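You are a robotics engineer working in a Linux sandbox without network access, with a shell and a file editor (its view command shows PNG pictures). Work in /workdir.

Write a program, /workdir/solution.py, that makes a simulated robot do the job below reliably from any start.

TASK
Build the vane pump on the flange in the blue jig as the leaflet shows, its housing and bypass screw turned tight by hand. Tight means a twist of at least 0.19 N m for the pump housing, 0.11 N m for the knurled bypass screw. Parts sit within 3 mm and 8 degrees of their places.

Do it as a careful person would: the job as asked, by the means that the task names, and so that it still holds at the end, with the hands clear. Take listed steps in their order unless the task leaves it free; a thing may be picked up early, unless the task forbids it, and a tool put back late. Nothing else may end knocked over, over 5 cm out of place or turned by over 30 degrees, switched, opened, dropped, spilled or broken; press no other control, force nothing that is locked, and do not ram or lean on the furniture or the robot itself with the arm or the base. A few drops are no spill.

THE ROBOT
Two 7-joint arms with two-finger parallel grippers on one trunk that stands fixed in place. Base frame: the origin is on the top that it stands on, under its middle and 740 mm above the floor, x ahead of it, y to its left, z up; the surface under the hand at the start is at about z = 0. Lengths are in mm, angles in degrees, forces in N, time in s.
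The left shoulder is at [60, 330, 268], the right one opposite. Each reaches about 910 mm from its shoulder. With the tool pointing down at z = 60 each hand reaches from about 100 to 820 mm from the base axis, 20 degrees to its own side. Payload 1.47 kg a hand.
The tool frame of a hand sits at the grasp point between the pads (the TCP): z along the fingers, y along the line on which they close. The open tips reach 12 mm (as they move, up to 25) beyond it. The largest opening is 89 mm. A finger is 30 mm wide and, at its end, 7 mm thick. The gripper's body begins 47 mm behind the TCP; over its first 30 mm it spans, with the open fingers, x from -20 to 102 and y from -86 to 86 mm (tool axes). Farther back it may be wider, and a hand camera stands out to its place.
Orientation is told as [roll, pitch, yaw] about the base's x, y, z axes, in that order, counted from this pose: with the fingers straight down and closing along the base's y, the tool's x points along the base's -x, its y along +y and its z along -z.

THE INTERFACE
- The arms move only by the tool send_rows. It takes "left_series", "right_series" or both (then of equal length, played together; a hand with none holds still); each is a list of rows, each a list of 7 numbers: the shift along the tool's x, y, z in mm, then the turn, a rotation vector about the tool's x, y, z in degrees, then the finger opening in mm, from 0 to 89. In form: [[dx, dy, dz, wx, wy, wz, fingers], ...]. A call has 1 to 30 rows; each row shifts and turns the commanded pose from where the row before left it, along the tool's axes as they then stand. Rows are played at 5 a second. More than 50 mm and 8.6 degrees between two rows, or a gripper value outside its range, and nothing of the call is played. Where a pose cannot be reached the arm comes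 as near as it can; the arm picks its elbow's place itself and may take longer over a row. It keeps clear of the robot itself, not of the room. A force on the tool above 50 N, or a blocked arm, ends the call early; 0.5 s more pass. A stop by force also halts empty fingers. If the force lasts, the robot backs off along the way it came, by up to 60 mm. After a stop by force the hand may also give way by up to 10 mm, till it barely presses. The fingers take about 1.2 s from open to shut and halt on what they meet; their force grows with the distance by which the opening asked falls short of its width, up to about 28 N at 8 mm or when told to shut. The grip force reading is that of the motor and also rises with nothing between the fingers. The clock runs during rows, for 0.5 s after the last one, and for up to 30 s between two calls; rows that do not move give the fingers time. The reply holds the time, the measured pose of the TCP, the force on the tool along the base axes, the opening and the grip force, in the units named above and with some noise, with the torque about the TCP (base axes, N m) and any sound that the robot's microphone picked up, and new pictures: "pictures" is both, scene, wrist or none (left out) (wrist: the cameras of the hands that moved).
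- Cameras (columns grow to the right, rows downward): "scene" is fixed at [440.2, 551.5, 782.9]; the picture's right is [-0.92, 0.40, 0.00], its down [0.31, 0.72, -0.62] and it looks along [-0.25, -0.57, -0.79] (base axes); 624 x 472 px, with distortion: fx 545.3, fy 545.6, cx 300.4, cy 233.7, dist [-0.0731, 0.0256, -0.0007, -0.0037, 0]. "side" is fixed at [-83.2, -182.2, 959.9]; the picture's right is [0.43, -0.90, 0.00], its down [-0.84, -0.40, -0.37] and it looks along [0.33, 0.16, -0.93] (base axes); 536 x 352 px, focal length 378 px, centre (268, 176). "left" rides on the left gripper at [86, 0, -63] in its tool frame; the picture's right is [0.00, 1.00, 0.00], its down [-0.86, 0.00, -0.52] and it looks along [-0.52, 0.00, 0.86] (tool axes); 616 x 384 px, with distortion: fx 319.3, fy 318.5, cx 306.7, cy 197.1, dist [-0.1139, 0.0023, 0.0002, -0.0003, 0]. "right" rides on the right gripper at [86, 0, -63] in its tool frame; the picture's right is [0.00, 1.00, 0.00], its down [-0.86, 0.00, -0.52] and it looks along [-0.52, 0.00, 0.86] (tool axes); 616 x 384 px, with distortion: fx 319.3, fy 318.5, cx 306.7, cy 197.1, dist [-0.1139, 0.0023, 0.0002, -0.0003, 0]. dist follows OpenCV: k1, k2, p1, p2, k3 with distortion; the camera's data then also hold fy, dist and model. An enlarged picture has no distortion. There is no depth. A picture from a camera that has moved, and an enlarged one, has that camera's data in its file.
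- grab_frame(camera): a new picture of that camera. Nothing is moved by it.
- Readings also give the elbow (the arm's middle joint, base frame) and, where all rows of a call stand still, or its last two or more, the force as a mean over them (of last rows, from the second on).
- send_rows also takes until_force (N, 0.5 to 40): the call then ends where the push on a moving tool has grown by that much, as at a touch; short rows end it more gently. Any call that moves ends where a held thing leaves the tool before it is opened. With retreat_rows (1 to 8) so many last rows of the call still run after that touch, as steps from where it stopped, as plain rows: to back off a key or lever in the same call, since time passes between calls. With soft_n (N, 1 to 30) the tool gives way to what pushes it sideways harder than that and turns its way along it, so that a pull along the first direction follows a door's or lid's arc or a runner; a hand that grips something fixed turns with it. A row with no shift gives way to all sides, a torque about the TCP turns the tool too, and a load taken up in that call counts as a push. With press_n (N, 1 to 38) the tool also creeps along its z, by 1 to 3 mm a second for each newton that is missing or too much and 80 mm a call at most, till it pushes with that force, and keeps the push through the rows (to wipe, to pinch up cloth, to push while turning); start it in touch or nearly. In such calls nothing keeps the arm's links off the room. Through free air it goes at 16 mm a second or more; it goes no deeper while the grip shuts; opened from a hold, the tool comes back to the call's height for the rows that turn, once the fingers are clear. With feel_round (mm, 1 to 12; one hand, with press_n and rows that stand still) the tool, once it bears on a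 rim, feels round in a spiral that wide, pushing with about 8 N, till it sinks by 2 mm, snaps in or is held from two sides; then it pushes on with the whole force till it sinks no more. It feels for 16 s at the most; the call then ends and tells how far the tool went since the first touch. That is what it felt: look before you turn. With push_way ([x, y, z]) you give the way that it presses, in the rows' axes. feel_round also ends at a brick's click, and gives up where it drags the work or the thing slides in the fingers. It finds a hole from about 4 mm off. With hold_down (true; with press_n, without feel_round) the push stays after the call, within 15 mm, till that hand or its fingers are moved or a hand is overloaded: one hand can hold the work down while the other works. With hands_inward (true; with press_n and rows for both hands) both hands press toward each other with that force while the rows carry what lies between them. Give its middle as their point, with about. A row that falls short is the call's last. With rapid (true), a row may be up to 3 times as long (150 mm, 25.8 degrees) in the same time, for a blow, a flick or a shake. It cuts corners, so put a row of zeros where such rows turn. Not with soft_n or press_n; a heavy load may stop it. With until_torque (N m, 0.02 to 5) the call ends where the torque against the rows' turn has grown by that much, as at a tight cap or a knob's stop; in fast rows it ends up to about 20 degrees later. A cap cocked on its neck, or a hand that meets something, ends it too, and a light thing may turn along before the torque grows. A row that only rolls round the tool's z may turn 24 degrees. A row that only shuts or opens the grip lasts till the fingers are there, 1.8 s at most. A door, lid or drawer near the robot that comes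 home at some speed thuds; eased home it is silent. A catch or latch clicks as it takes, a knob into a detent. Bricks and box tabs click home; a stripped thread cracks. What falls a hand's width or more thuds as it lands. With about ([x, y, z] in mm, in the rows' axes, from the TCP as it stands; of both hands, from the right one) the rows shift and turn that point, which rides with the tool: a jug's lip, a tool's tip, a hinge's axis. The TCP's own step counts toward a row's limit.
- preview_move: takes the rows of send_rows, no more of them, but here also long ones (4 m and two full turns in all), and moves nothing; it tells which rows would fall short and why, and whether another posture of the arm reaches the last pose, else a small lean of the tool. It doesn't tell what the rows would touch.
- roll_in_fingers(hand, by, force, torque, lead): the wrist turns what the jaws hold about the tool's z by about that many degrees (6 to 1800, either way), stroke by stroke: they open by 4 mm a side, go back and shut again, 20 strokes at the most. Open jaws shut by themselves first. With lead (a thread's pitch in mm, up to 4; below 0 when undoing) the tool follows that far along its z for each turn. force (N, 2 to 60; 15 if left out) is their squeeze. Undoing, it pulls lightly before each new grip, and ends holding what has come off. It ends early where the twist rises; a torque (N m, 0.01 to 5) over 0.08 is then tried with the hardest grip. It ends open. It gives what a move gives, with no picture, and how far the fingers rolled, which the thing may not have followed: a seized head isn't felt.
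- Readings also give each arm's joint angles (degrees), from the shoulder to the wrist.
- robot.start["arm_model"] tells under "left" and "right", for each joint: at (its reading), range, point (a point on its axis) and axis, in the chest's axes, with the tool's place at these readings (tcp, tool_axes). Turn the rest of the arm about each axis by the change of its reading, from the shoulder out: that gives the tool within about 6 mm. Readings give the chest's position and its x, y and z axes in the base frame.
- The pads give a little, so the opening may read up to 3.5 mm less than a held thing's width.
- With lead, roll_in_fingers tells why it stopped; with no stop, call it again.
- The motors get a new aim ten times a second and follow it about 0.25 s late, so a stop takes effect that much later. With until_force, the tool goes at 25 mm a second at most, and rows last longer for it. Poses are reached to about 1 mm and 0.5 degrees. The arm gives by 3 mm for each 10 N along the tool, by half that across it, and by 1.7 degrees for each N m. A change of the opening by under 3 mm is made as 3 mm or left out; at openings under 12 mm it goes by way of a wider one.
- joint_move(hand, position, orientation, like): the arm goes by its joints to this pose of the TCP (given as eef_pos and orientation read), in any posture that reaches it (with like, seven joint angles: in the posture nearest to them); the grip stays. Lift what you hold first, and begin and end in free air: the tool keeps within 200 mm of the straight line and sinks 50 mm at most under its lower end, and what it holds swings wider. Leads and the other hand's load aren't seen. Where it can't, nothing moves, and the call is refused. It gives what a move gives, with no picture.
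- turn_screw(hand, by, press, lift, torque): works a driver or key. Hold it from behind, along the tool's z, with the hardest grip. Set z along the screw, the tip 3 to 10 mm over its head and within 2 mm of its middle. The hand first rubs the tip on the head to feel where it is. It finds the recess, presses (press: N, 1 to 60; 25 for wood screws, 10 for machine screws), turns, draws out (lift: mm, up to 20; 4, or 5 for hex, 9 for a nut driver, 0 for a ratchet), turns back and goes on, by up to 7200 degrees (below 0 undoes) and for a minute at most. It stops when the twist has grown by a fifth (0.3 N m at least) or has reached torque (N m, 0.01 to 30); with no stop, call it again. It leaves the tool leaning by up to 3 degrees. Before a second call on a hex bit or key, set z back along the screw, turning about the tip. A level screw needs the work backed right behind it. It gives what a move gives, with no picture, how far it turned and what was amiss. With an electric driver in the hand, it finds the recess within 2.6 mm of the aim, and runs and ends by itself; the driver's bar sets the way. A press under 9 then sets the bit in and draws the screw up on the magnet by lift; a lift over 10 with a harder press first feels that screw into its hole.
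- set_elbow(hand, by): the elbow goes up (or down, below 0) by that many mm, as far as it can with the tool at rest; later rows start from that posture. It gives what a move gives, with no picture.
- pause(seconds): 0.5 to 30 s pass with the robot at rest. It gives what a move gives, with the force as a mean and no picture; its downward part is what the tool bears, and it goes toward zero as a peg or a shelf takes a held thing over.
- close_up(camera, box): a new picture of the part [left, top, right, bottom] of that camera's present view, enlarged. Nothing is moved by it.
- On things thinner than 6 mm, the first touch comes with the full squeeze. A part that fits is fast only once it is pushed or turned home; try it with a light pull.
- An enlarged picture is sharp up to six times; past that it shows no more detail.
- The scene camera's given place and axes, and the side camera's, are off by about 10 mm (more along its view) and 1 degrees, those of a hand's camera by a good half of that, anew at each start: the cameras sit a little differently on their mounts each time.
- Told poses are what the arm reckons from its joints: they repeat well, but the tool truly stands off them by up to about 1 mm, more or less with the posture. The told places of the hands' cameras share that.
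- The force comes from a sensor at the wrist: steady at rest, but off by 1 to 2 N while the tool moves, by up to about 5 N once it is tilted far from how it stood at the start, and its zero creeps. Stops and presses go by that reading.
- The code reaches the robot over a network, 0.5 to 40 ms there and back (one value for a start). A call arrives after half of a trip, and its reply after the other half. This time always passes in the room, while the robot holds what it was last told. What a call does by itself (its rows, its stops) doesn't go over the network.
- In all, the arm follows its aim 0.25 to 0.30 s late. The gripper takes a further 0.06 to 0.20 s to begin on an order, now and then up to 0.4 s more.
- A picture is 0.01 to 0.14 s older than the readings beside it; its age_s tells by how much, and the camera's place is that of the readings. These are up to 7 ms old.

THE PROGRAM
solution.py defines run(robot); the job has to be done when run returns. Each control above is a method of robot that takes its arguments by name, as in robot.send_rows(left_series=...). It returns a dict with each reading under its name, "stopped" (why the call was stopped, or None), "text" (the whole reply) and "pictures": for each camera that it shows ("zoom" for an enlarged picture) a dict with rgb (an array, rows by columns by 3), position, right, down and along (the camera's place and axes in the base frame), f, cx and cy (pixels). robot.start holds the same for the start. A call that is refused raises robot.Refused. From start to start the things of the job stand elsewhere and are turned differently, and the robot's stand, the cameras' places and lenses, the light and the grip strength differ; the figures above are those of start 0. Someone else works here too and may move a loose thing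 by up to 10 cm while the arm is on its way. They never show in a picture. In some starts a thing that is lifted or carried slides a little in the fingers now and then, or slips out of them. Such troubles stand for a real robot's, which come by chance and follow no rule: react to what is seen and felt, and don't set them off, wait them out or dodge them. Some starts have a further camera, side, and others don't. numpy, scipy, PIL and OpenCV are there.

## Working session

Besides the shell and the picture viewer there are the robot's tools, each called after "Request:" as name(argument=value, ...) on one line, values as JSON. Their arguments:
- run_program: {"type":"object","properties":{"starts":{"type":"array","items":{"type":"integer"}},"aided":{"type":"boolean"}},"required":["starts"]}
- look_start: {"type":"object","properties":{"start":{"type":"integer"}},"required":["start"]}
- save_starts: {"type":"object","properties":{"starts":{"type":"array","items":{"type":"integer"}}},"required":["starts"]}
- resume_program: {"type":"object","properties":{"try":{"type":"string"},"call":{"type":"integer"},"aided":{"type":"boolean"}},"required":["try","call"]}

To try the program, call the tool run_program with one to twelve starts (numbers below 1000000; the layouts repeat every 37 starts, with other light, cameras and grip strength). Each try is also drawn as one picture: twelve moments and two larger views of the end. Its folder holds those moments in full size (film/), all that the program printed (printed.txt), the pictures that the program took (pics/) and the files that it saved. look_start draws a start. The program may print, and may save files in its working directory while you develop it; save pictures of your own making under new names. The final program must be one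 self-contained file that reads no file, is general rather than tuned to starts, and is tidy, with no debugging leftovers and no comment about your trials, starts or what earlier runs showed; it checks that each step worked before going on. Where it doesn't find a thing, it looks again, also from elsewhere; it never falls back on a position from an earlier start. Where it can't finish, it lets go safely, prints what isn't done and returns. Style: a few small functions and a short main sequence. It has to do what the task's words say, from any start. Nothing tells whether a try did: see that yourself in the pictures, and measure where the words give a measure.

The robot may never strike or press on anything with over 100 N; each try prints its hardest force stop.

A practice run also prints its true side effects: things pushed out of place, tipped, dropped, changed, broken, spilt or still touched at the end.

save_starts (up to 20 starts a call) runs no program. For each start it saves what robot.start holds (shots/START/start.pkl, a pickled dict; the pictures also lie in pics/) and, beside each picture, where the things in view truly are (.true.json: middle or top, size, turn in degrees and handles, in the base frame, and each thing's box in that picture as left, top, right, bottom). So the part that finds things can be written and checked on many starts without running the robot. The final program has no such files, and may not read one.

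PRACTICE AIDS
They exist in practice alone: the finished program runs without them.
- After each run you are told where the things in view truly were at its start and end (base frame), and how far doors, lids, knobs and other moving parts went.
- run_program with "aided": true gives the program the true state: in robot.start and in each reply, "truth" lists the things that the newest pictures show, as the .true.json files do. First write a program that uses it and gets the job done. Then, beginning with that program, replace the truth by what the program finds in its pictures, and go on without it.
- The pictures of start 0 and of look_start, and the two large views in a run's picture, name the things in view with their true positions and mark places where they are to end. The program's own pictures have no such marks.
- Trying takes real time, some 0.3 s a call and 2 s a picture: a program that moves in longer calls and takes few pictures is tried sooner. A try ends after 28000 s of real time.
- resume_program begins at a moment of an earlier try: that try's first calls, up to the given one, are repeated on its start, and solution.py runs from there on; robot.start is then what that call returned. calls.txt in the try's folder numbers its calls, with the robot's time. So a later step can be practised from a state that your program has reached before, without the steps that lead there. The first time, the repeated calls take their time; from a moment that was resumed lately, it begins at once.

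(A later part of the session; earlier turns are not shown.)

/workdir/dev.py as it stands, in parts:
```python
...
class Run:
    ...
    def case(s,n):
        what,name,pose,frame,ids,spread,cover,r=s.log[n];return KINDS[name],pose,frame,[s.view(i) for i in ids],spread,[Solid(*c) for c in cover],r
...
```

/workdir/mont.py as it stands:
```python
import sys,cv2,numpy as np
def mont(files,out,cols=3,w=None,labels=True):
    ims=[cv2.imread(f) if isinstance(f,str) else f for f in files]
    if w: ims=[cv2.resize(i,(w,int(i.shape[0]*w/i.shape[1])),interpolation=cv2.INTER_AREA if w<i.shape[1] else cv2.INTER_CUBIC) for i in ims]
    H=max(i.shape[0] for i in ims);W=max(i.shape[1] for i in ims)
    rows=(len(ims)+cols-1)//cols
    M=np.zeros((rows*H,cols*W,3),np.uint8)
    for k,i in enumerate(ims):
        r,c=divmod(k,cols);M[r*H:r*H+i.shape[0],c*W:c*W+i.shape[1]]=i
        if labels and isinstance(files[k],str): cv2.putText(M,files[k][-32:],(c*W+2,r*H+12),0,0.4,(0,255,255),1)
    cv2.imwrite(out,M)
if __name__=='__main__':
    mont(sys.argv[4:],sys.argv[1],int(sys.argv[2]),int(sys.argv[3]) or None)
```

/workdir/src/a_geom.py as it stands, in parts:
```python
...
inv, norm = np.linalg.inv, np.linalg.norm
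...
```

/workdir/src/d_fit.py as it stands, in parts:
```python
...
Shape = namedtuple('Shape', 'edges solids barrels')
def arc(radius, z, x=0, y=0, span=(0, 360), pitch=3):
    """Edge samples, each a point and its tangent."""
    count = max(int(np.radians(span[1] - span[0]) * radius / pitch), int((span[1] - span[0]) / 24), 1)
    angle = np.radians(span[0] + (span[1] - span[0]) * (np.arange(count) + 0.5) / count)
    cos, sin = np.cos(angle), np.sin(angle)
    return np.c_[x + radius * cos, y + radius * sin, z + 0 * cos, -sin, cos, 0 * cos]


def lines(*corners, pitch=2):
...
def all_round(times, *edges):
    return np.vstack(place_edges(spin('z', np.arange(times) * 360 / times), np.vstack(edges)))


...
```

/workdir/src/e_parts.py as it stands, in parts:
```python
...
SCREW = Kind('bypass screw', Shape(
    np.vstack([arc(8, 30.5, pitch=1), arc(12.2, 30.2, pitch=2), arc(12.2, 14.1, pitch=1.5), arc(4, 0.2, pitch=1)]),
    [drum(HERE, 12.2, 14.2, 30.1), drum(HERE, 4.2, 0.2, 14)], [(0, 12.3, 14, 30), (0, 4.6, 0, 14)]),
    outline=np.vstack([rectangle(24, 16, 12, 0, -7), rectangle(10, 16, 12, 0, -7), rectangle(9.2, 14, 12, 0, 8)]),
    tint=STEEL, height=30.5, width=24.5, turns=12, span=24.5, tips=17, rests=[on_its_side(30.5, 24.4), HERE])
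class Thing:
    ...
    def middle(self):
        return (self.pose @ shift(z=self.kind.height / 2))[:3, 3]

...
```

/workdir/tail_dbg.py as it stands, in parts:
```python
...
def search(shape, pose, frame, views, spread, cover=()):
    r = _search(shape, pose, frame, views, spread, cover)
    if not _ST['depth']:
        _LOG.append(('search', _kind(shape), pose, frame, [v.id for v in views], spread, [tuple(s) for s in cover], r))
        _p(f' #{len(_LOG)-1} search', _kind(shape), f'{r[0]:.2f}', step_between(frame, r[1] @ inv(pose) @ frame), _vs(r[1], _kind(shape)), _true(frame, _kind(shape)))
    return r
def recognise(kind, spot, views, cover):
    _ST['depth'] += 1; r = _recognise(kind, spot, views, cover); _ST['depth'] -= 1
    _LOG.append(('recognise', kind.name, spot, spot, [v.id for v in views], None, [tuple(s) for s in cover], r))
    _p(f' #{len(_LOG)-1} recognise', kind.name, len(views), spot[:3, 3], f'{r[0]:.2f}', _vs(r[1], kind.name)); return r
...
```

```bash
cd /workdir && cat > t9.py <<'E'
from dev import *
base=[arc(8,30.5,pitch=1),arc(12.2,30.2,pitch=2),arc(12.2,14.1,pitch=1.5),arc(4,.2,pitch=1)]
rings=[arc(4.6,z,pitch=1.5) for z in (3,5.5,8,10.5)];knurl=all_round(10,lines((12.3,0,16),(12.3,0,28),pitch=2.5))
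so=SCREW.shape.solids
S={'old':SCREW.shape,'noshank':Shape(np.vstack(base),so,[(0,12.3,14,30)]),'rings':Shape(np.vstack(base+rings),so,[(0,12.3,14,30)]),'both':Shape(np.vstack(base+rings+[knurl]),so,[(0,12.3,14,30)])}
for s in (5,7,9):
    R=Run(f'024_start{s}')
    for n,l in enumerate(R.log):
        if l[1]=='bypass screw' and (l[0]=='recognise' or l[0]=='search' and l[5][0] in(6,3)):
            K,pose,frame,V,sp,c,r=R.case(n);t=[t['centre'] for v in V for t in v.truth if 'screw' in t['name']];out=[]
            for sh in S.values():
                sc,p=recognise(K._replace(shape=sh),pose,V,c) if l[0]=='recognise' else search(sh,pose,frame,V,sp,c)
                out.append(f"{sc:.2f}/{norm(Thing(K,p).middle()-t[0]) if t else 999:.1f}")
            print(s,n,l[0],*out,flush=True)
E
python t9.py
```

```text
5 17 recognise 0.49/1.3 0.47/1.3 0.38/6.7 0.24/13.7
5 65 search 0.37/1.6 0.36/1.6 0.23/3.2 0.27/2.9
5 66 search 0.55/0.9 0.55/1.0 0.36/1.0 0.39/1.0
7 16 recognise 0.31/347.7 0.33/347.7 0.25/342.7 0.25/342.7
7 17 recognise 0.31/127.3 0.33/128.1 0.31/128.2 0.28/127.9
7 18 recognise 0.28/366.7 0.31/357.9 0.23/358.7 0.23/359.2
7 19 recognise 0.20/995.4 0.23/992.5 0.16/995.2 0.14/984.1
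7 20 recognise 0.47/0.5 0.46/0.5 0.27/6.9 0.25/9.8
9 16 recognise 0.44/1.7 0.44/1.7 0.25/8.1 0.27/1.7
9 67 search 0.30/0.7 0.18/2.0 0.12/2.5 0.17/2.5
9 69 recognise 0.42/1.9 0.42/1.9 0.23/8.5 0.20/9.3
9 70 search 0.30/0.8 0.30/0.8 0.08/3.4 0.17/2.7
9 72 recognise 0.43/1.9 0.43/1.9 0.26/7.8 0.21/8.0
9 73 search 0.31/1.0 0.31/1.0 0.03/4.3 0.15/2.7
Still running in the background as job /tmp/bash_jobs.1000/ea1e4e8f49bb (pid 4622).
```

```bash
cd /workdir; kill -- -4622 2>/dev/null; ls; wc -l src/*.py; cat tail_dbg.py; cat build.sh; cat lg.sh
```

```text
bak
build.sh
dev.py
ed.py
head_t.py
kin0.py
lg.sh
lib0.py
m_all.py
m_jig.py
m_parts.py
m_reach.py
mont.py
pics
runs
shots
show.py
solution.py
src
start0
summ.py
t1.py
t2.py
t3.py
t4.py
t5.py
t6.py
t7.py
t8.py
t9.py
tail_dbg.py
tail_mech.py
tail_mech2.py
tail_screw.py
truth.py
   88 src/a_geom.py
  122 src/b_kin.py
   58 src/c_view.py
  151 src/d_fit.py
  144 src/e_parts.py
  232 src/f_arm.py
   98 src/g_find.py
  116 src/h_stock.py
   69 src/i_grasp.py
  197 src/j_job.py
 1275 total


# ---- debug
import pickle, time as _time
np.set_printoptions(precision=1, suppress=True, linewidth=200)
_LOG, _VIEWS, _T0, _ST = [], [], _time.time(), dict(depth=0, truth=[], t=0)
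def _p(*a): print(f"[{_ST['t']:.0f}|{_time.time()-_T0:.0f}|c{_ST.get('n',0)}]", *a, flush=True)
def _kind(shape): return 'vane' if shape is VANE_ENDS else next(k.name for k in (JIG, BOARD, LEAFLET, PLATE, RING, ROTOR, VANE, HOUSING, SCREW) if k.shape.edges is shape.edges)
def _vs(pose, name):
    K = next(k for k in (JIG, BOARD, LEAFLET, PLATE, RING, ROTOR, VANE, HOUSING, SCREW) if k.name == name); m = Thing(K, pose).middle()
    c = [t for t in _ST['truth'] if t['name'].endswith(name)]
    s = f'{m} lean {lean(pose):.0f}'
    if not c: return s
    t = min(c, key=lambda t: norm(t['centre'] - m))
    return s + f" err {m - t['centre']} yaw {wrap(heading(pose[:3, 0]) - t['yaw'], 360 / K.turns):.0f} tilt {t.get('tilt')}"
def _true(frame, name):
    c = [place_points(inv(frame), [t['centre']])[0] for t in _ST['truth'] if t['name'].endswith(name)]
    return f'true {min(c, key=norm)}' if c else ''
_view_of = Arm.view_of
def _v(self, picture):
    v = _view_of(self, picture); v.id = len(_VIEWS)
    _VIEWS.append((v, {**{k: a for k, a in v.__dict__.items() if k not in ('tones', 'field', 'rgb', 'fingers')}, 'fingers': [tuple(s) for s in v.fingers], 'png': cv2.imencode('.png', v.rgb)[1], 'truth': _ST['truth'], 'side': self.side, 'call': _ST.get('n')}))
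    return v
Arm.view_of = _v
_search, _recognise, _scan, _run, _choose, _calibrate = search, recognise, scan, run, choose_grip, calibrate
def search(shape, pose, frame, views, spread, cover=()):
    r = _search(shape, pose, frame, views, spread, cover)
    if not _ST['depth']:
        _LOG.append(('search', _kind(shape), pose, frame, [v.id for v in views], spread, [tuple(s) for s in cover], r))
        _p(f' #{len(_LOG)-1} search', _kind(shape), f'{r[0]:.2f}', step_between(frame, r[1] @ inv(pose) @ frame), _vs(r[1], _kind(shape)), _true(frame, _kind(shape)))
    return r
def recognise(kind, spot, views, cover):
    _ST['depth'] += 1; r = _recognise(kind, spot, views, cover); _ST['depth'] -= 1
    _LOG.append(('recognise', kind.name, spot, spot, [v.id for v in views], None, [tuple(s) for s in cover], r))
    _p(f' #{len(_LOG)-1} recognise', kind.name, len(views), spot[:3, 3], f'{r[0]:.2f}', _vs(r[1], kind.name)); return r
def calibrate(arm, spot):
    n = len(_VIEWS); _ST['depth'] += 1
    try: r = _calibrate(arm, spot)
    finally: _ST['depth'] -= 1
    for v, _ in _VIEWS[n:]: v.pose = v.told @ arm.camera_error
    _LOG.append(('calibrate', 'jig', spot, spot, list(range(n, len(_VIEWS))), None, [], (1, r)))
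    _p(' calibrate', arm.side, step_between(HERE, arm.camera_error), r[:2, 3], f'{heading(r[:3, 0]):.1f}', [round(float(likeness(JIG.shape, r, [v])), 2) for v, _ in _VIEWS[n:]]); return r
def scan(views, cover, kind, *a):
    r = _scan(views, cover, kind, *a)
    _LOG.append(('scan', kind.name, None, None, [v.id for v in views], a, [tuple(s) for s in cover], r[:10]))
    _p(f' #{len(_LOG)-1} scan', kind.name, len(views), ' '.join(f'{m:.2f}@{p[0,3]:.0f},{p[1,3]:.0f}' for m, p in r[:4])); return r
def choose_grip(arms, thing, *a):
    r = _choose(arms, thing, *a)
    if not r: return _p('NO GRIP', thing.kind.name)
    G = thing.pose @ r[1]
    _p('GRIP', thing.kind.name, r[0].side, f'slant {180 - lean(r[1]):.0f} yaw {heading(-G[:3, 0]):.0f}'); return r
_bins = find_bins
def find_bins(*a):
    r = _bins(*a); _p('bins', [(s.pose[:2, 3], s.half[:2]) for s in r]); return r
class _Spy:
    def __init__(s, r): s.r, s.start, s.Refused = r, r.start, r.Refused
    def __getattr__(s, name):
        def call(**kw):
            try: o = getattr(s.r, name)(**kw)
            except s.Refused as e: _p('  refused', name, str(e)[:140]); raise
            _ST['n'] = _ST.get('n', 0) + 1; _ST['t'] = o.get('time', _ST['t'])
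            if o.get('truth') and o.get('pictures'): _ST['truth'] = o['truth']
            side = kw.get('hand') or ('left' if 'left_series' in kw else 'right')
            if o.get('stopped') or kw.get('until_force', 0) > 10 or 'sound' in o:
                _p('  ', name, {k: v for k, v in kw.items() if k[:3] in ('unt', 'fee')}, np.array(o[f'{side}_eef_pos']), 'F', np.array(o[f'{side}_wrist_force']), 'Mz', o[f'{side}_moment'][2], 'yaw', o[f'{side}_orientation'][2], 'w', o[f'{side}_grip_width'], str(o.get('stopped')).split(';')[0].split('): ')[-1][:150], o.get('sound', ''))
            return o
        return call
def run(robot):
    try: _run(_Spy(robot))
    finally:
        _p('END')
        pickle.dump(dict(log=_LOG, views=[{**d, 'pose': v.pose} for v, d in _VIEWS]), open('save.pkl', 'wb'))
#!/bin/sh
cd /workdir; cat src/*.py "$@" > solution.py; python -c "import ast;ast.parse(open('solution.py').read())" && wc -l solution.py
#!/bin/sh
f=/workdir/runs/$1/log.txt; [ -f $f ] || f=/workdir/runs/$1/printed.txt
sed -E 's/\[[0-9]+\|[0-9]+\|(c[0-9]+)\]/\1/; s/ +/ /g; s/\[ /[/g; s/ \]/]/g; s/the force on the tool changed by as much as was asked/STOP/; s/send_rows //; s/-0\.([] ])/0\1/g; s/\.([] ])/\1/g; s/ lean 0//; s/ tilt 0//; s/ yaw -?0 / /' $f
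```

```bash
cd /workdir; cat src/a_geom.py src/b_kin.py src/c_view.py src/d_fit.py
```

```text
"""Builds the vane pump: end plate, rotor, cam ring, four vanes, end plate, housing, bypass screw.

Poses are 4 x 4 matrices in the base frame, in mm and degrees; most helpers also take stacks of them.
"""
from collections import namedtuple
from contextlib import suppress

import cv2
import numpy as np
from scipy import ndimage, signal
from scipy.spatial.transform import Rotation

inv, norm = np.linalg.inv, np.linalg.norm
HERE = np.eye(4)


class Trouble(Exception):
    """A step did not work."""


def check(condition, complaint):
    if not condition:
        raise Trouble(complaint)


# ---------------------------------------------------------------- poses

def shift(x=0.0, y=0.0, z=0.0):
    offset = np.stack(np.broadcast_arrays(x, y, z), -1)
    pose = np.tile(np.eye(4), offset.shape[:-1] + (1, 1))
    pose[..., :3, 3] = offset
    return pose


def spin(axis, degrees):
    angle = np.radians(degrees)
    i, j = {'x': (1, 2), 'y': (2, 0), 'z': (0, 1)}[axis]
    pose = shift(0 * angle)
    pose[..., i, i] = pose[..., j, j] = np.cos(angle)
    pose[..., j, i], pose[..., i, j] = np.sin(angle), -np.sin(angle)
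    return pose


def make_pose(position, rotation):
    pose = shift(*np.transpose(position))
    pose[..., :3, :3] = rotation
    return pose


def from_step(step):
    """The pose given by a shift and a rotation vector."""
    return make_pose(step[..., :3], Rotation.from_rotvec(step[..., 3:], degrees=True).as_matrix())


def moved(pose, frame, step):
    """The pose after a step along and about the axes of the frame."""
    return frame @ from_step(step) @ inv(frame) @ pose


def step_between(start, end):
    """The shift and rotation vector from start to end, in the axes of start."""
    change = inv(start) @ end
    return np.r_[change[:3, 3], Rotation.from_matrix(change[:3, :3]).as_rotvec(degrees=True)]


def place_points(pose, points):
    return np.asarray(points, float) @ np.swapaxes(pose[..., :3, :3], -1, -2) + pose[..., None, :3, 3]


def lean(pose):
    """The angle between the pose's z and straight up."""
    return np.degrees(np.arccos(np.clip(pose[..., 2, 2], -1, 1)))


def heading(vector):
    return np.degrees(np.arctan2(vector[..., 1], vector[..., 0]))


def wrap(angle, period=360):
    return (angle + period / 2) % period - period / 2


def unit(vector):
    return vector / (norm(vector, axis=-1, keepdims=True) + 1e-12)


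def combinations(*values):
    return [axis.ravel() for axis in np.meshgrid(*values, indexing='ij')]


# ---------------------------------------------------------------- the robot's shape and reach

Solid = namedtuple('Solid', 'pose half corner')
SIDES = {'left': 1, 'right': -1}
JOINT_LOW = np.array([-175, -116, -175, -3, -175, -95, -175])
JOINT_HIGH = np.array([175, 118, 175, 181, 175, 178, 175])
FINGERS_DOWN = spin('y', 180)
SEEDS = np.random.default_rng(0).uniform([-90, -100, -120, 40, -150, -20, -175], [170, 60, 120, 175, 150, 140, 175],
                                         (60, 7))
SEEDS = np.vstack([SEEDS, np.transpose(combinations([0, 90], -15, [-40, 40], 168, [-150, 150], -28, [-120, 0, 120]))])
LINK_BALLS = [np.array(balls, float) for balls in (
    [(0, 0, z, 48) for z in range(-240, 1, 40)],
    [(0, 45, 0, 50), (0, 88, 0, 52), (0, 85, 55, 52), (0, 45, 110, 52), (0, 0, 150, 48), (0, 0, 195, 48)],
    [(-40, 0, -55, 48), (0, 0, 0, 50)],
    [(0, -75, 0, 48), (-35, -70, 45, 48), (-70, -35, 90, 48), (-77, 0, 135, 44), (-77, 0, 180, 42)],
    [(0, 0, -125, 42), (0, 35, -85, 42), (0, 52, -45, 38), (0, 52, 0, 38)],
    [(0, 0, 0, 42), (-40, 0, 0, 48), (-76, 0, -10, 46), (-76, 0, 35, 44), (-76, 0, 75, 42)])]


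def block(pose, length, width, bottom, top, corner=0):
    return Solid(pose @ shift(z=(bottom + top) / 2), np.array([length, width, top - bottom]) / 2, corner)


def drum(pose, radius, bottom, top):
    return block(pose, 2 * radius, 2 * radius, bottom, top, radius)


def hull_points(solid):
    angle, level = combinations(np.radians(np.arange(10, 360, 20)), np.linspace(-1, 1, 7))
    ways = np.c_[np.cos(angle), np.sin(angle)]
    rim = np.sign(ways) * (solid.half[:2] - solid.corner) + ways * solid.corner
    return place_points(solid.pose, np.c_[rim, level * solid.half[2]])


ROOM = [block(HERE, 4000, 4000, -100, 0), block(shift(1250), 1000, 4000, 0, 2000)]
FIXED_SOLIDS = [drum(HERE, 52, 0, 60), drum(HERE, 40, 0, 100), block(shift(-15), 195, 64, 80, 115),
                drum(shift(z=110) @ spin('y', -14), 24, 0, 640), drum(shift(-120), 70, 700, 1100),
                drum(shift(60, 330), 64, 0, 12), drum(shift(60, -330), 64, 0, 12),
                block(shift(0, 330), 80, 60, 0, 70), block(shift(0, -330), 80, 60, 0, 70)]
COLUMNS = [drum(shift(60, y), 50, 0, 320) for y in (330, -330)]


def gap_to_solids(balls, solids):
    """The least gap between each set of balls (x, y, z, radius) and the solids."""
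    gap = np.full(balls.shape[:-2], 1000.0)
    for solid in solids:
        beyond = abs(place_points(inv(solid.pose), balls[..., :3])) - solid.half
        across = beyond[..., :2] + solid.corner
        across = norm(np.maximum(across, 0), axis=-1) + np.minimum(across.max(-1), 0) - solid.corner
        above = beyond[..., 2]
        distance = np.where((across > 0) & (above > 0), np.hypot(across, above), np.maximum(across, above))
        gap = np.minimum(gap, (distance - balls[..., 3]).min(-1))
    return gap


def gap_between_balls(first, second):
    first, second = first[..., :, None, :], second[..., None, :, :]
    return (norm(first[..., :3] - second[..., :3], axis=-1) - first[..., 3] - second[..., 3]).min((-1, -2))


def place_balls(pose, balls):
    middles = place_points(pose, balls[:, :3])
    return np.concatenate([middles, np.broadcast_to(balls[:, 3:], middles.shape[:-1] + (1,))], -1)


def tip_reach(opening):
    """How far the finger tips stand beyond the TCP; the fingers swing on links."""
    return np.sqrt(54.8 ** 2 - (opening / 2 - 9) ** 2) - 29.3


def hand_balls(opening):
    tip, pad = tip_reach(opening), opening / 2
    half = [(x, pad + 3.5, tip - 3.5, 3.5) for x in (-12, -4, 4, 12)]
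    half += [(x, pad + 7, tip - back, 7) for x in (-8, 8) for back in (17, 29, 42)]
    half += [(0, pad + 15, tip - 57, 13), (0, pad + 31, tip - 80, 13), (0, 29, -73, 27), (0, 15, -110, 36)]
    half += [(x, y, -55, 8) for x in (-16, 16) for y in (15, 45)]
    middle = [(0, 0, -73, 27), (0, 0, -145, 40), (97, 0, -82, 22), (65, 0, -110, 14), (-42, 0, -102, 27)]
    return np.vstack([half, np.array(half) * [1, -1, 1, 1], middle])


def link_frames(side, joints):
    """The frames of the six links and of the tool."""
    sign = -SIDES[side]
    angle = np.moveaxis(joints * np.array([sign, 1, sign, 1, sign, 1, sign]), -1, 0)
    frames = [shift(60, -330 * sign, 268) @ spin('z', angle[0])]
    for link in (spin('y', angle[1]), spin('z', angle[2]) @ shift(52.5, 0, 293), spin('y', angle[3]),
                 shift(-77.5, 0, 342.5) @ spin('z', angle[4]), spin('y', angle[5]),
                 shift(-76, 0, 246.8) @ spin('z', angle[6] + 180)):
        frames.append(frames[-1] @ link)
    return frames


def link_balls(side, frames):
    return [place_balls(frame, balls * [1, -SIDES[side], 1, 1]) for frame, balls in zip(frames, LINK_BALLS)]


def jacobian(side, frames):
    """The tool's shift (in units of 300 mm) and turn for a turn of each joint."""
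    axes = np.stack([frame[..., :3, 1] if k % 2 else -SIDES[side] * frame[..., :3, 2]
                     for k, frame in enumerate(frames)], -2)
    points = np.stack([frames[k][..., :3, 3] for k in (0, 0, 0, 3, 4, 4, 6)], -2)
    return np.swapaxes(np.concatenate([np.cross(axes, points[..., 6:, :] - points) / 300, axes], -1), -1, -2)


def solve_joints(side, pose, seeds):
    """The postures that the seeds lead to with the tool at the pose, and which of them got there."""
    joints = np.array(seeds, float).reshape(-1, 7)
    for _ in range(30):
        frames = link_frames(side, joints)
        turn = Rotation.from_matrix(pose[:3, :3] @ np.swapaxes(frames[6][:, :3, :3], 1, 2)).as_rotvec()
        error = np.c_[(pose[:3, 3] - frames[6][:, :3, 3]) / 300, turn]
        if abs(error).max() < 1e-4:
            break
        rates = jacobian(side, frames)
        back = np.swapaxes(rates, 1, 2)
        step = np.degrees(back @ np.linalg.solve(rates @ back + 1e-3 * np.eye(6), error[..., None]))[..., 0]
        joints = np.clip(joints + step / np.maximum(1, abs(step).max(1, keepdims=True) / 25),
                         JOINT_LOW + 2, JOINT_HIGH - 2)
    return joints, norm(error, axis=1) < 1e-3


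# ---------------------------------------------------------------- pictures

class View:
    """A picture with its camera; error is how the camera truly stands off its told pose."""

    def __init__(self, picture, error=HERE, fingers=()):
        self.rgb = np.ascontiguousarray(picture['rgb'], np.uint8)
        self.tones = np.log(self.rgb.astype(np.float32) + 30)
        axes = Rotation.from_matrix(np.c_[picture['right'], picture['down'], picture['along']]).as_matrix()
        self.told = make_pose(picture['position'], axes)
        self.pose = self.told @ error
        self.focal = np.array([picture['f'], picture.get('fy', picture['f'])])
        self.centre = np.array([picture['cx'], picture['cy']]) - 0.5
        self.size = np.array(self.rgb.shape[1::-1])
        self.dist = picture.get('dist', (0, 0))
        self.field = edge_field(cv2.pyrDown(self.tones))
        self.fingers = list(fingers)

    def project(self, points):
        """The pixels of points in the base frame; points far out of sight land far outside."""
        local = (points - self.pose[:3, 3]) @ self.pose[:3, :3]
        flat = local[..., :2] / np.maximum(local[..., 2:], 1e-3)
        spread = np.minimum(flat[..., :1] ** 2 + flat[..., 1:] ** 2, 2.2)
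        return flat * (1 + self.dist[0] * spread + self.dist[1] * spread ** 2) * self.focal + self.centre

    def shows(self, points, border=0):
        pixels = self.project(points)
        return ((pixels >= border) & (pixels <= self.size - 1 - border)).all(-1)

    def pixels_per_mm(self, point):
        return self.focal[0] / max((point - self.pose[:3, 3]) @ self.pose[:3, 2], 1)

    def sample(self, image, points):
        """The values of an image of this view's size at a grid of points."""
        return cv2.remap(image, self.project(points).astype(np.float32), None, cv2.INTER_LINEAR)

    def tints(self):
        """Each pixel's redness, brightness and blueness, counted from those of the bench's green mat."""
        tints = self.tones - self.tones[..., 1:2] * np.float32([1, 0, 1])
        mat = (tints[..., 0] <= np.percentile(tints[..., 0], 30)) & (tints[..., 2] < 0.1)
        return tints - np.median(tints[mat], 0) if mat.any() else tints

    def clear_of(self, solids):
        """An image that is 1 where neither the solids nor the fingers stand in the way."""
        clear = np.ones(self.rgb.shape[:2], np.float32)
        for points in [hull_points(solid) for solid in solids + self.fingers]:
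            points = points[(points - self.pose[:3, 3]) @ self.pose[:3, 2] > 20]
            if len(points):
                cv2.fillConvexPoly(clear, cv2.convexHull(np.int32(self.project(points))), 0)
        return cv2.erode(clear, np.ones((5, 5)), borderValue=0)


def edge_field(tones, faint=0.02):
    """The edges of a picture as complex numbers: at twice the angle of their normal, and 1 long where they are clear."""
    smooth = cv2.GaussianBlur(tones, None, 0.7)
    field = ((cv2.Sobel(smooth, -1, 1, 0, scale=1 / 8) + 1j * cv2.Sobel(smooth, -1, 0, 1, scale=1 / 8)) ** 2).sum(-1)
    return field / (0.5 * abs(field) + 0.5 * cv2.dilate(abs(field), np.ones((3, 3))) + faint ** 2)

# ---------------------------------------------------------------- fitting known shapes to pictures

Shape = namedtuple('Shape', 'edges solids barrels')


def arc(radius, z, x=0, y=0, span=(0, 360), pitch=3):
    """Edge samples, each a point and its tangent."""
    count = max(int(np.radians(span[1] - span[0]) * radius / pitch), int((span[1] - span[0]) / 24), 1)
    angle = np.radians(span[0] + (span[1] - span[0]) * (np.arange(count) + 0.5) / count)
    cos, sin = np.cos(angle), np.sin(angle)
    return np.c_[x + radius * cos, y + radius * sin, z + 0 * cos, -sin, cos, 0 * cos]


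def lines(*corners, pitch=2):
    samples = []
    for start, end in zip(np.array(corners, float), np.array(corners[1:], float)):
        count = max(int(norm(end - start) / pitch), 2)
        points = np.linspace(start, end, count + 2)[1:-1]
        samples.append(np.c_[points, np.tile(unit(end - start), (count, 1))])
    return np.vstack(samples)


def rectangle(length, width, z, x=0, y=0, pitch=2):
    return lines(*[(x + i * length / 2, y + j * width / 2, z) for i, j in ((1, 1), (-1, 1), (-1, -1), (1, -1), (1, 1))],
                 pitch=pitch)


def place_edges(pose, edges):
    return np.concatenate([place_points(pose, edges[:, :3]), edges[:, 3:] @ np.swapaxes(pose[..., :3, :3], -1, -2)], -1)


def all_round(times, *edges):
    return np.vstack(place_edges(spin('z', np.arange(times) * 360 / times), np.vstack(edges)))


def place_solids(pose, solids):
    return [solid._replace(pose=pose @ solid.pose) for solid in solids]


def in_plain_sight(points, eye, solids):
    steps = np.r_[1.5, 3, np.arange(5, 110, 3.5), 120, 135][:, None]
    rays = points[:, None] + unit(eye - points)[:, None] * steps
    return gap_to_solids(np.concatenate([rays, 0 * rays[..., :1]], -1), solids) > -0.3


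def visible_edges(shape, pose, view, cover=()):
    """The shape's edges, with the outlines of its barrels, that neither the shape nor the cover hides."""
    eye = (inv(pose) @ view.pose)[:3, 3]
    edges = [shape.edges]
    for x, radius, bottom, top in shape.barrels:
        aside = np.degrees(np.arccos(min(radius / np.hypot(eye[0] - x, eye[1]), 1)))
        for angle in heading(eye - [x, 0, 0]) + np.array([aside, -aside] if aside > 45 else []):
            edges.append(place_edges(shift(x) @ spin('z', angle), lines((radius, 0, bottom), (radius, 0, top))))
    edges = np.vstack(edges)
    edges = edges[view.shows(place_points(pose, edges[:, :3]), 4)]
    edges = edges[abs((unit(eye - edges[:, :3]) * edges[:, 3:]).sum(1)) < 0.96]
    return edges[in_plain_sight(edges[:, :3], eye, shape.solids + place_solids(inv(pose), [*cover, *view.fingers]))]


def edge_pixels(view, edges):
    """The pixels of edge samples, and the edges' normals there."""
    pixels = view.project(edges[..., :3])
    return pixels, unit(view.project(edges[..., :3] + 0.1 * edges[..., 3:]) - pixels)[..., ::-1] * [1, -1]


def find_edges(view, edges, reach):
    """For edge samples, the nearest strong edge within reach (pixels): its place, its normal and whether it is there."""
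    pixels, normals = edge_pixels(view, edges)
    across = np.arange(-int(reach) - 5, int(reach) + 6, dtype=float)
    grid = (pixels[:, None, None] + across[:, None, None] * normals[:, None, None]
            + np.arange(-2, 3)[:, None] * (normals[:, ::-1] * [1, -1])[:, None, None])
    strips = cv2.remap(view.tones, grid.reshape(len(edges), -1, 2).astype(np.float32), None, cv2.INTER_LINEAR,
                       borderMode=cv2.BORDER_REPLICATE).reshape(*grid.shape[:3], 3).mean(2)
    slope = norm(ndimage.gaussian_filter1d(strips, 1, axis=1, order=1), axis=2)
    before, here, after = slope[:, :-2], slope[:, 1:-1], slope[:, 2:]
    offsets = across[1:-1] + 0.5 * (before - after) / np.minimum(before - 2 * here + after, -1e-9)
    merit = np.sqrt(here) * np.exp(-(offsets / reach) ** 2)
    merit *= (here >= before) & (here > after) & (here > 0.012) & (abs(offsets) <= reach)
    offset = np.take_along_axis(offsets, merit.argmax(1)[:, None], 1)
    return pixels + offset * normals, normals, merit.max(1) > 0


def match_edges(shape, pose, view, reach, cover=()):
    """Finds the shape's edges within reach (mm); gives a function of the pose that tells their misses in mm."""
    edges = visible_edges(shape, pose, view, cover)
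    if len(edges) < 10:
        return lambda trial: np.zeros(0)
    scale = view.pixels_per_mm(place_points(pose, edges[:, :3]).mean(0))
    pixels, normals, found = find_edges(view, place_edges(pose, edges), max(reach * scale, 1.5))
    points, pixels, normals = edges[found, :3], pixels[found], normals[found]
    return lambda trial: ((view.project(place_points(trial, points)) - pixels) * normals).sum(1) / scale


def robust_fit(misses, start, leeway, reach):
    """Moves the values to where the misses are least; the values themselves spread about zero by the leeway."""
    base = misses(start)
    slopes = np.array([(misses(start + nudge) - base) / 1e-3 for nudge in 1e-3 * np.eye(len(start))]).T
    stiffness, change = np.diag(1 / np.square(leeway)), 0 * start
    for _ in range(4):
        weighted = slopes.T / (1 + ((base + slopes @ change) / (0.3 * reach)) ** 2) / (0.3 + 0.4 * reach) ** 2
        change = -np.linalg.solve(weighted @ slopes + stiffness, weighted @ base + stiffness @ start)
    return start + change


def refine(shape, pose, frame, views, leeway, cover=(), reach=1):
    """Fits the shape's edges to the views by a step in the frame."""
    step = np.zeros(6)
    for reach in np.geomspace(reach, 0.4, 6):
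        misses = [match_edges(shape, moved(pose, frame, step), view, reach, cover) for view in views]
        step = robust_fit(lambda trial: np.concatenate([miss(moved(pose, frame, trial)) for miss in misses]),
                          step, leeway, reach)
    return moved(pose, frame, step)


def agreement(view, edges, blur):
    """How well each set of edge samples agrees with the view's edges, these blurred by so many mm."""
    sigma = blur * view.pixels_per_mm(edges[0, 0, :3]) / 2
    field = cv2.GaussianBlur(np.dstack([view.field.real, view.field.imag]), None, sigma)
    pixels, normals = edge_pixels(view, edges)
    seen = cv2.remap(field, np.float32(pixels / 2), None, cv2.INTER_LINEAR)
    return ((seen @ [1, 1j]) * (normals @ [1, -1j]) ** 2).real.mean(1)


def likeness(shape, pose, views, cover=()):
    """Near 1 where the views show the shape at this pose, near 0 where they show something else."""
    sights = [(view, visible_edges(shape, pose, view, cover)) for view in views]
    total = sum(len(edges) * agreement(view, place_edges(pose[None], edges), 0.1)[0] for view, edges in sights if len(edges))
    return total / (sum(len(edges) for _, edges in sights) + 5)


def best_fit(fits):
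    return max(fits, key=lambda fit: fit[0], default=(0, None))


def search(shape, pose, frame, views, spread, cover=()):
    """Looks for the shape within a spread of steps in the frame; gives its likeness and its pose."""
    sights = [(view, visible_edges(shape, pose, view, cover)) for view in views]
    sights = [(view, edges[::len(edges) // 120 + 1]) for view, edges in sights if len(edges) > 10]
    if not sights:
        return 0, pose
    random, spread = np.random.default_rng(0), np.array(spread, float)
    steps = random.triangular(-1, 0, 1, (int(np.clip(np.prod(1 + spread / np.repeat([2, 10], 3)), 200, 2000)), 6)) * spread
    for blur in np.geomspace(np.clip(spread[:3].max() / 4, 0.8, 2.5), 0.4, 6):
        scores = np.mean([agreement(view, place_edges(moved(pose, frame, steps), edges), blur)
                          for view, edges in sights], 0)
        best = steps[np.argsort(-scores)[:20]]
        nudges = random.normal(size=(200, 6)) * np.minimum(spread / 3, blur * np.repeat([0.5, 2], 3))
        steps = np.vstack([best, np.clip(best.repeat(10, 0) + nudges, -spread, spread)])
    pose = refine(shape, moved(pose, frame, best[0]), frame @ from_step(best[0]), views, spread / 3 + 0.01, cover)
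    return likeness(shape, pose, views, cover), pose
```

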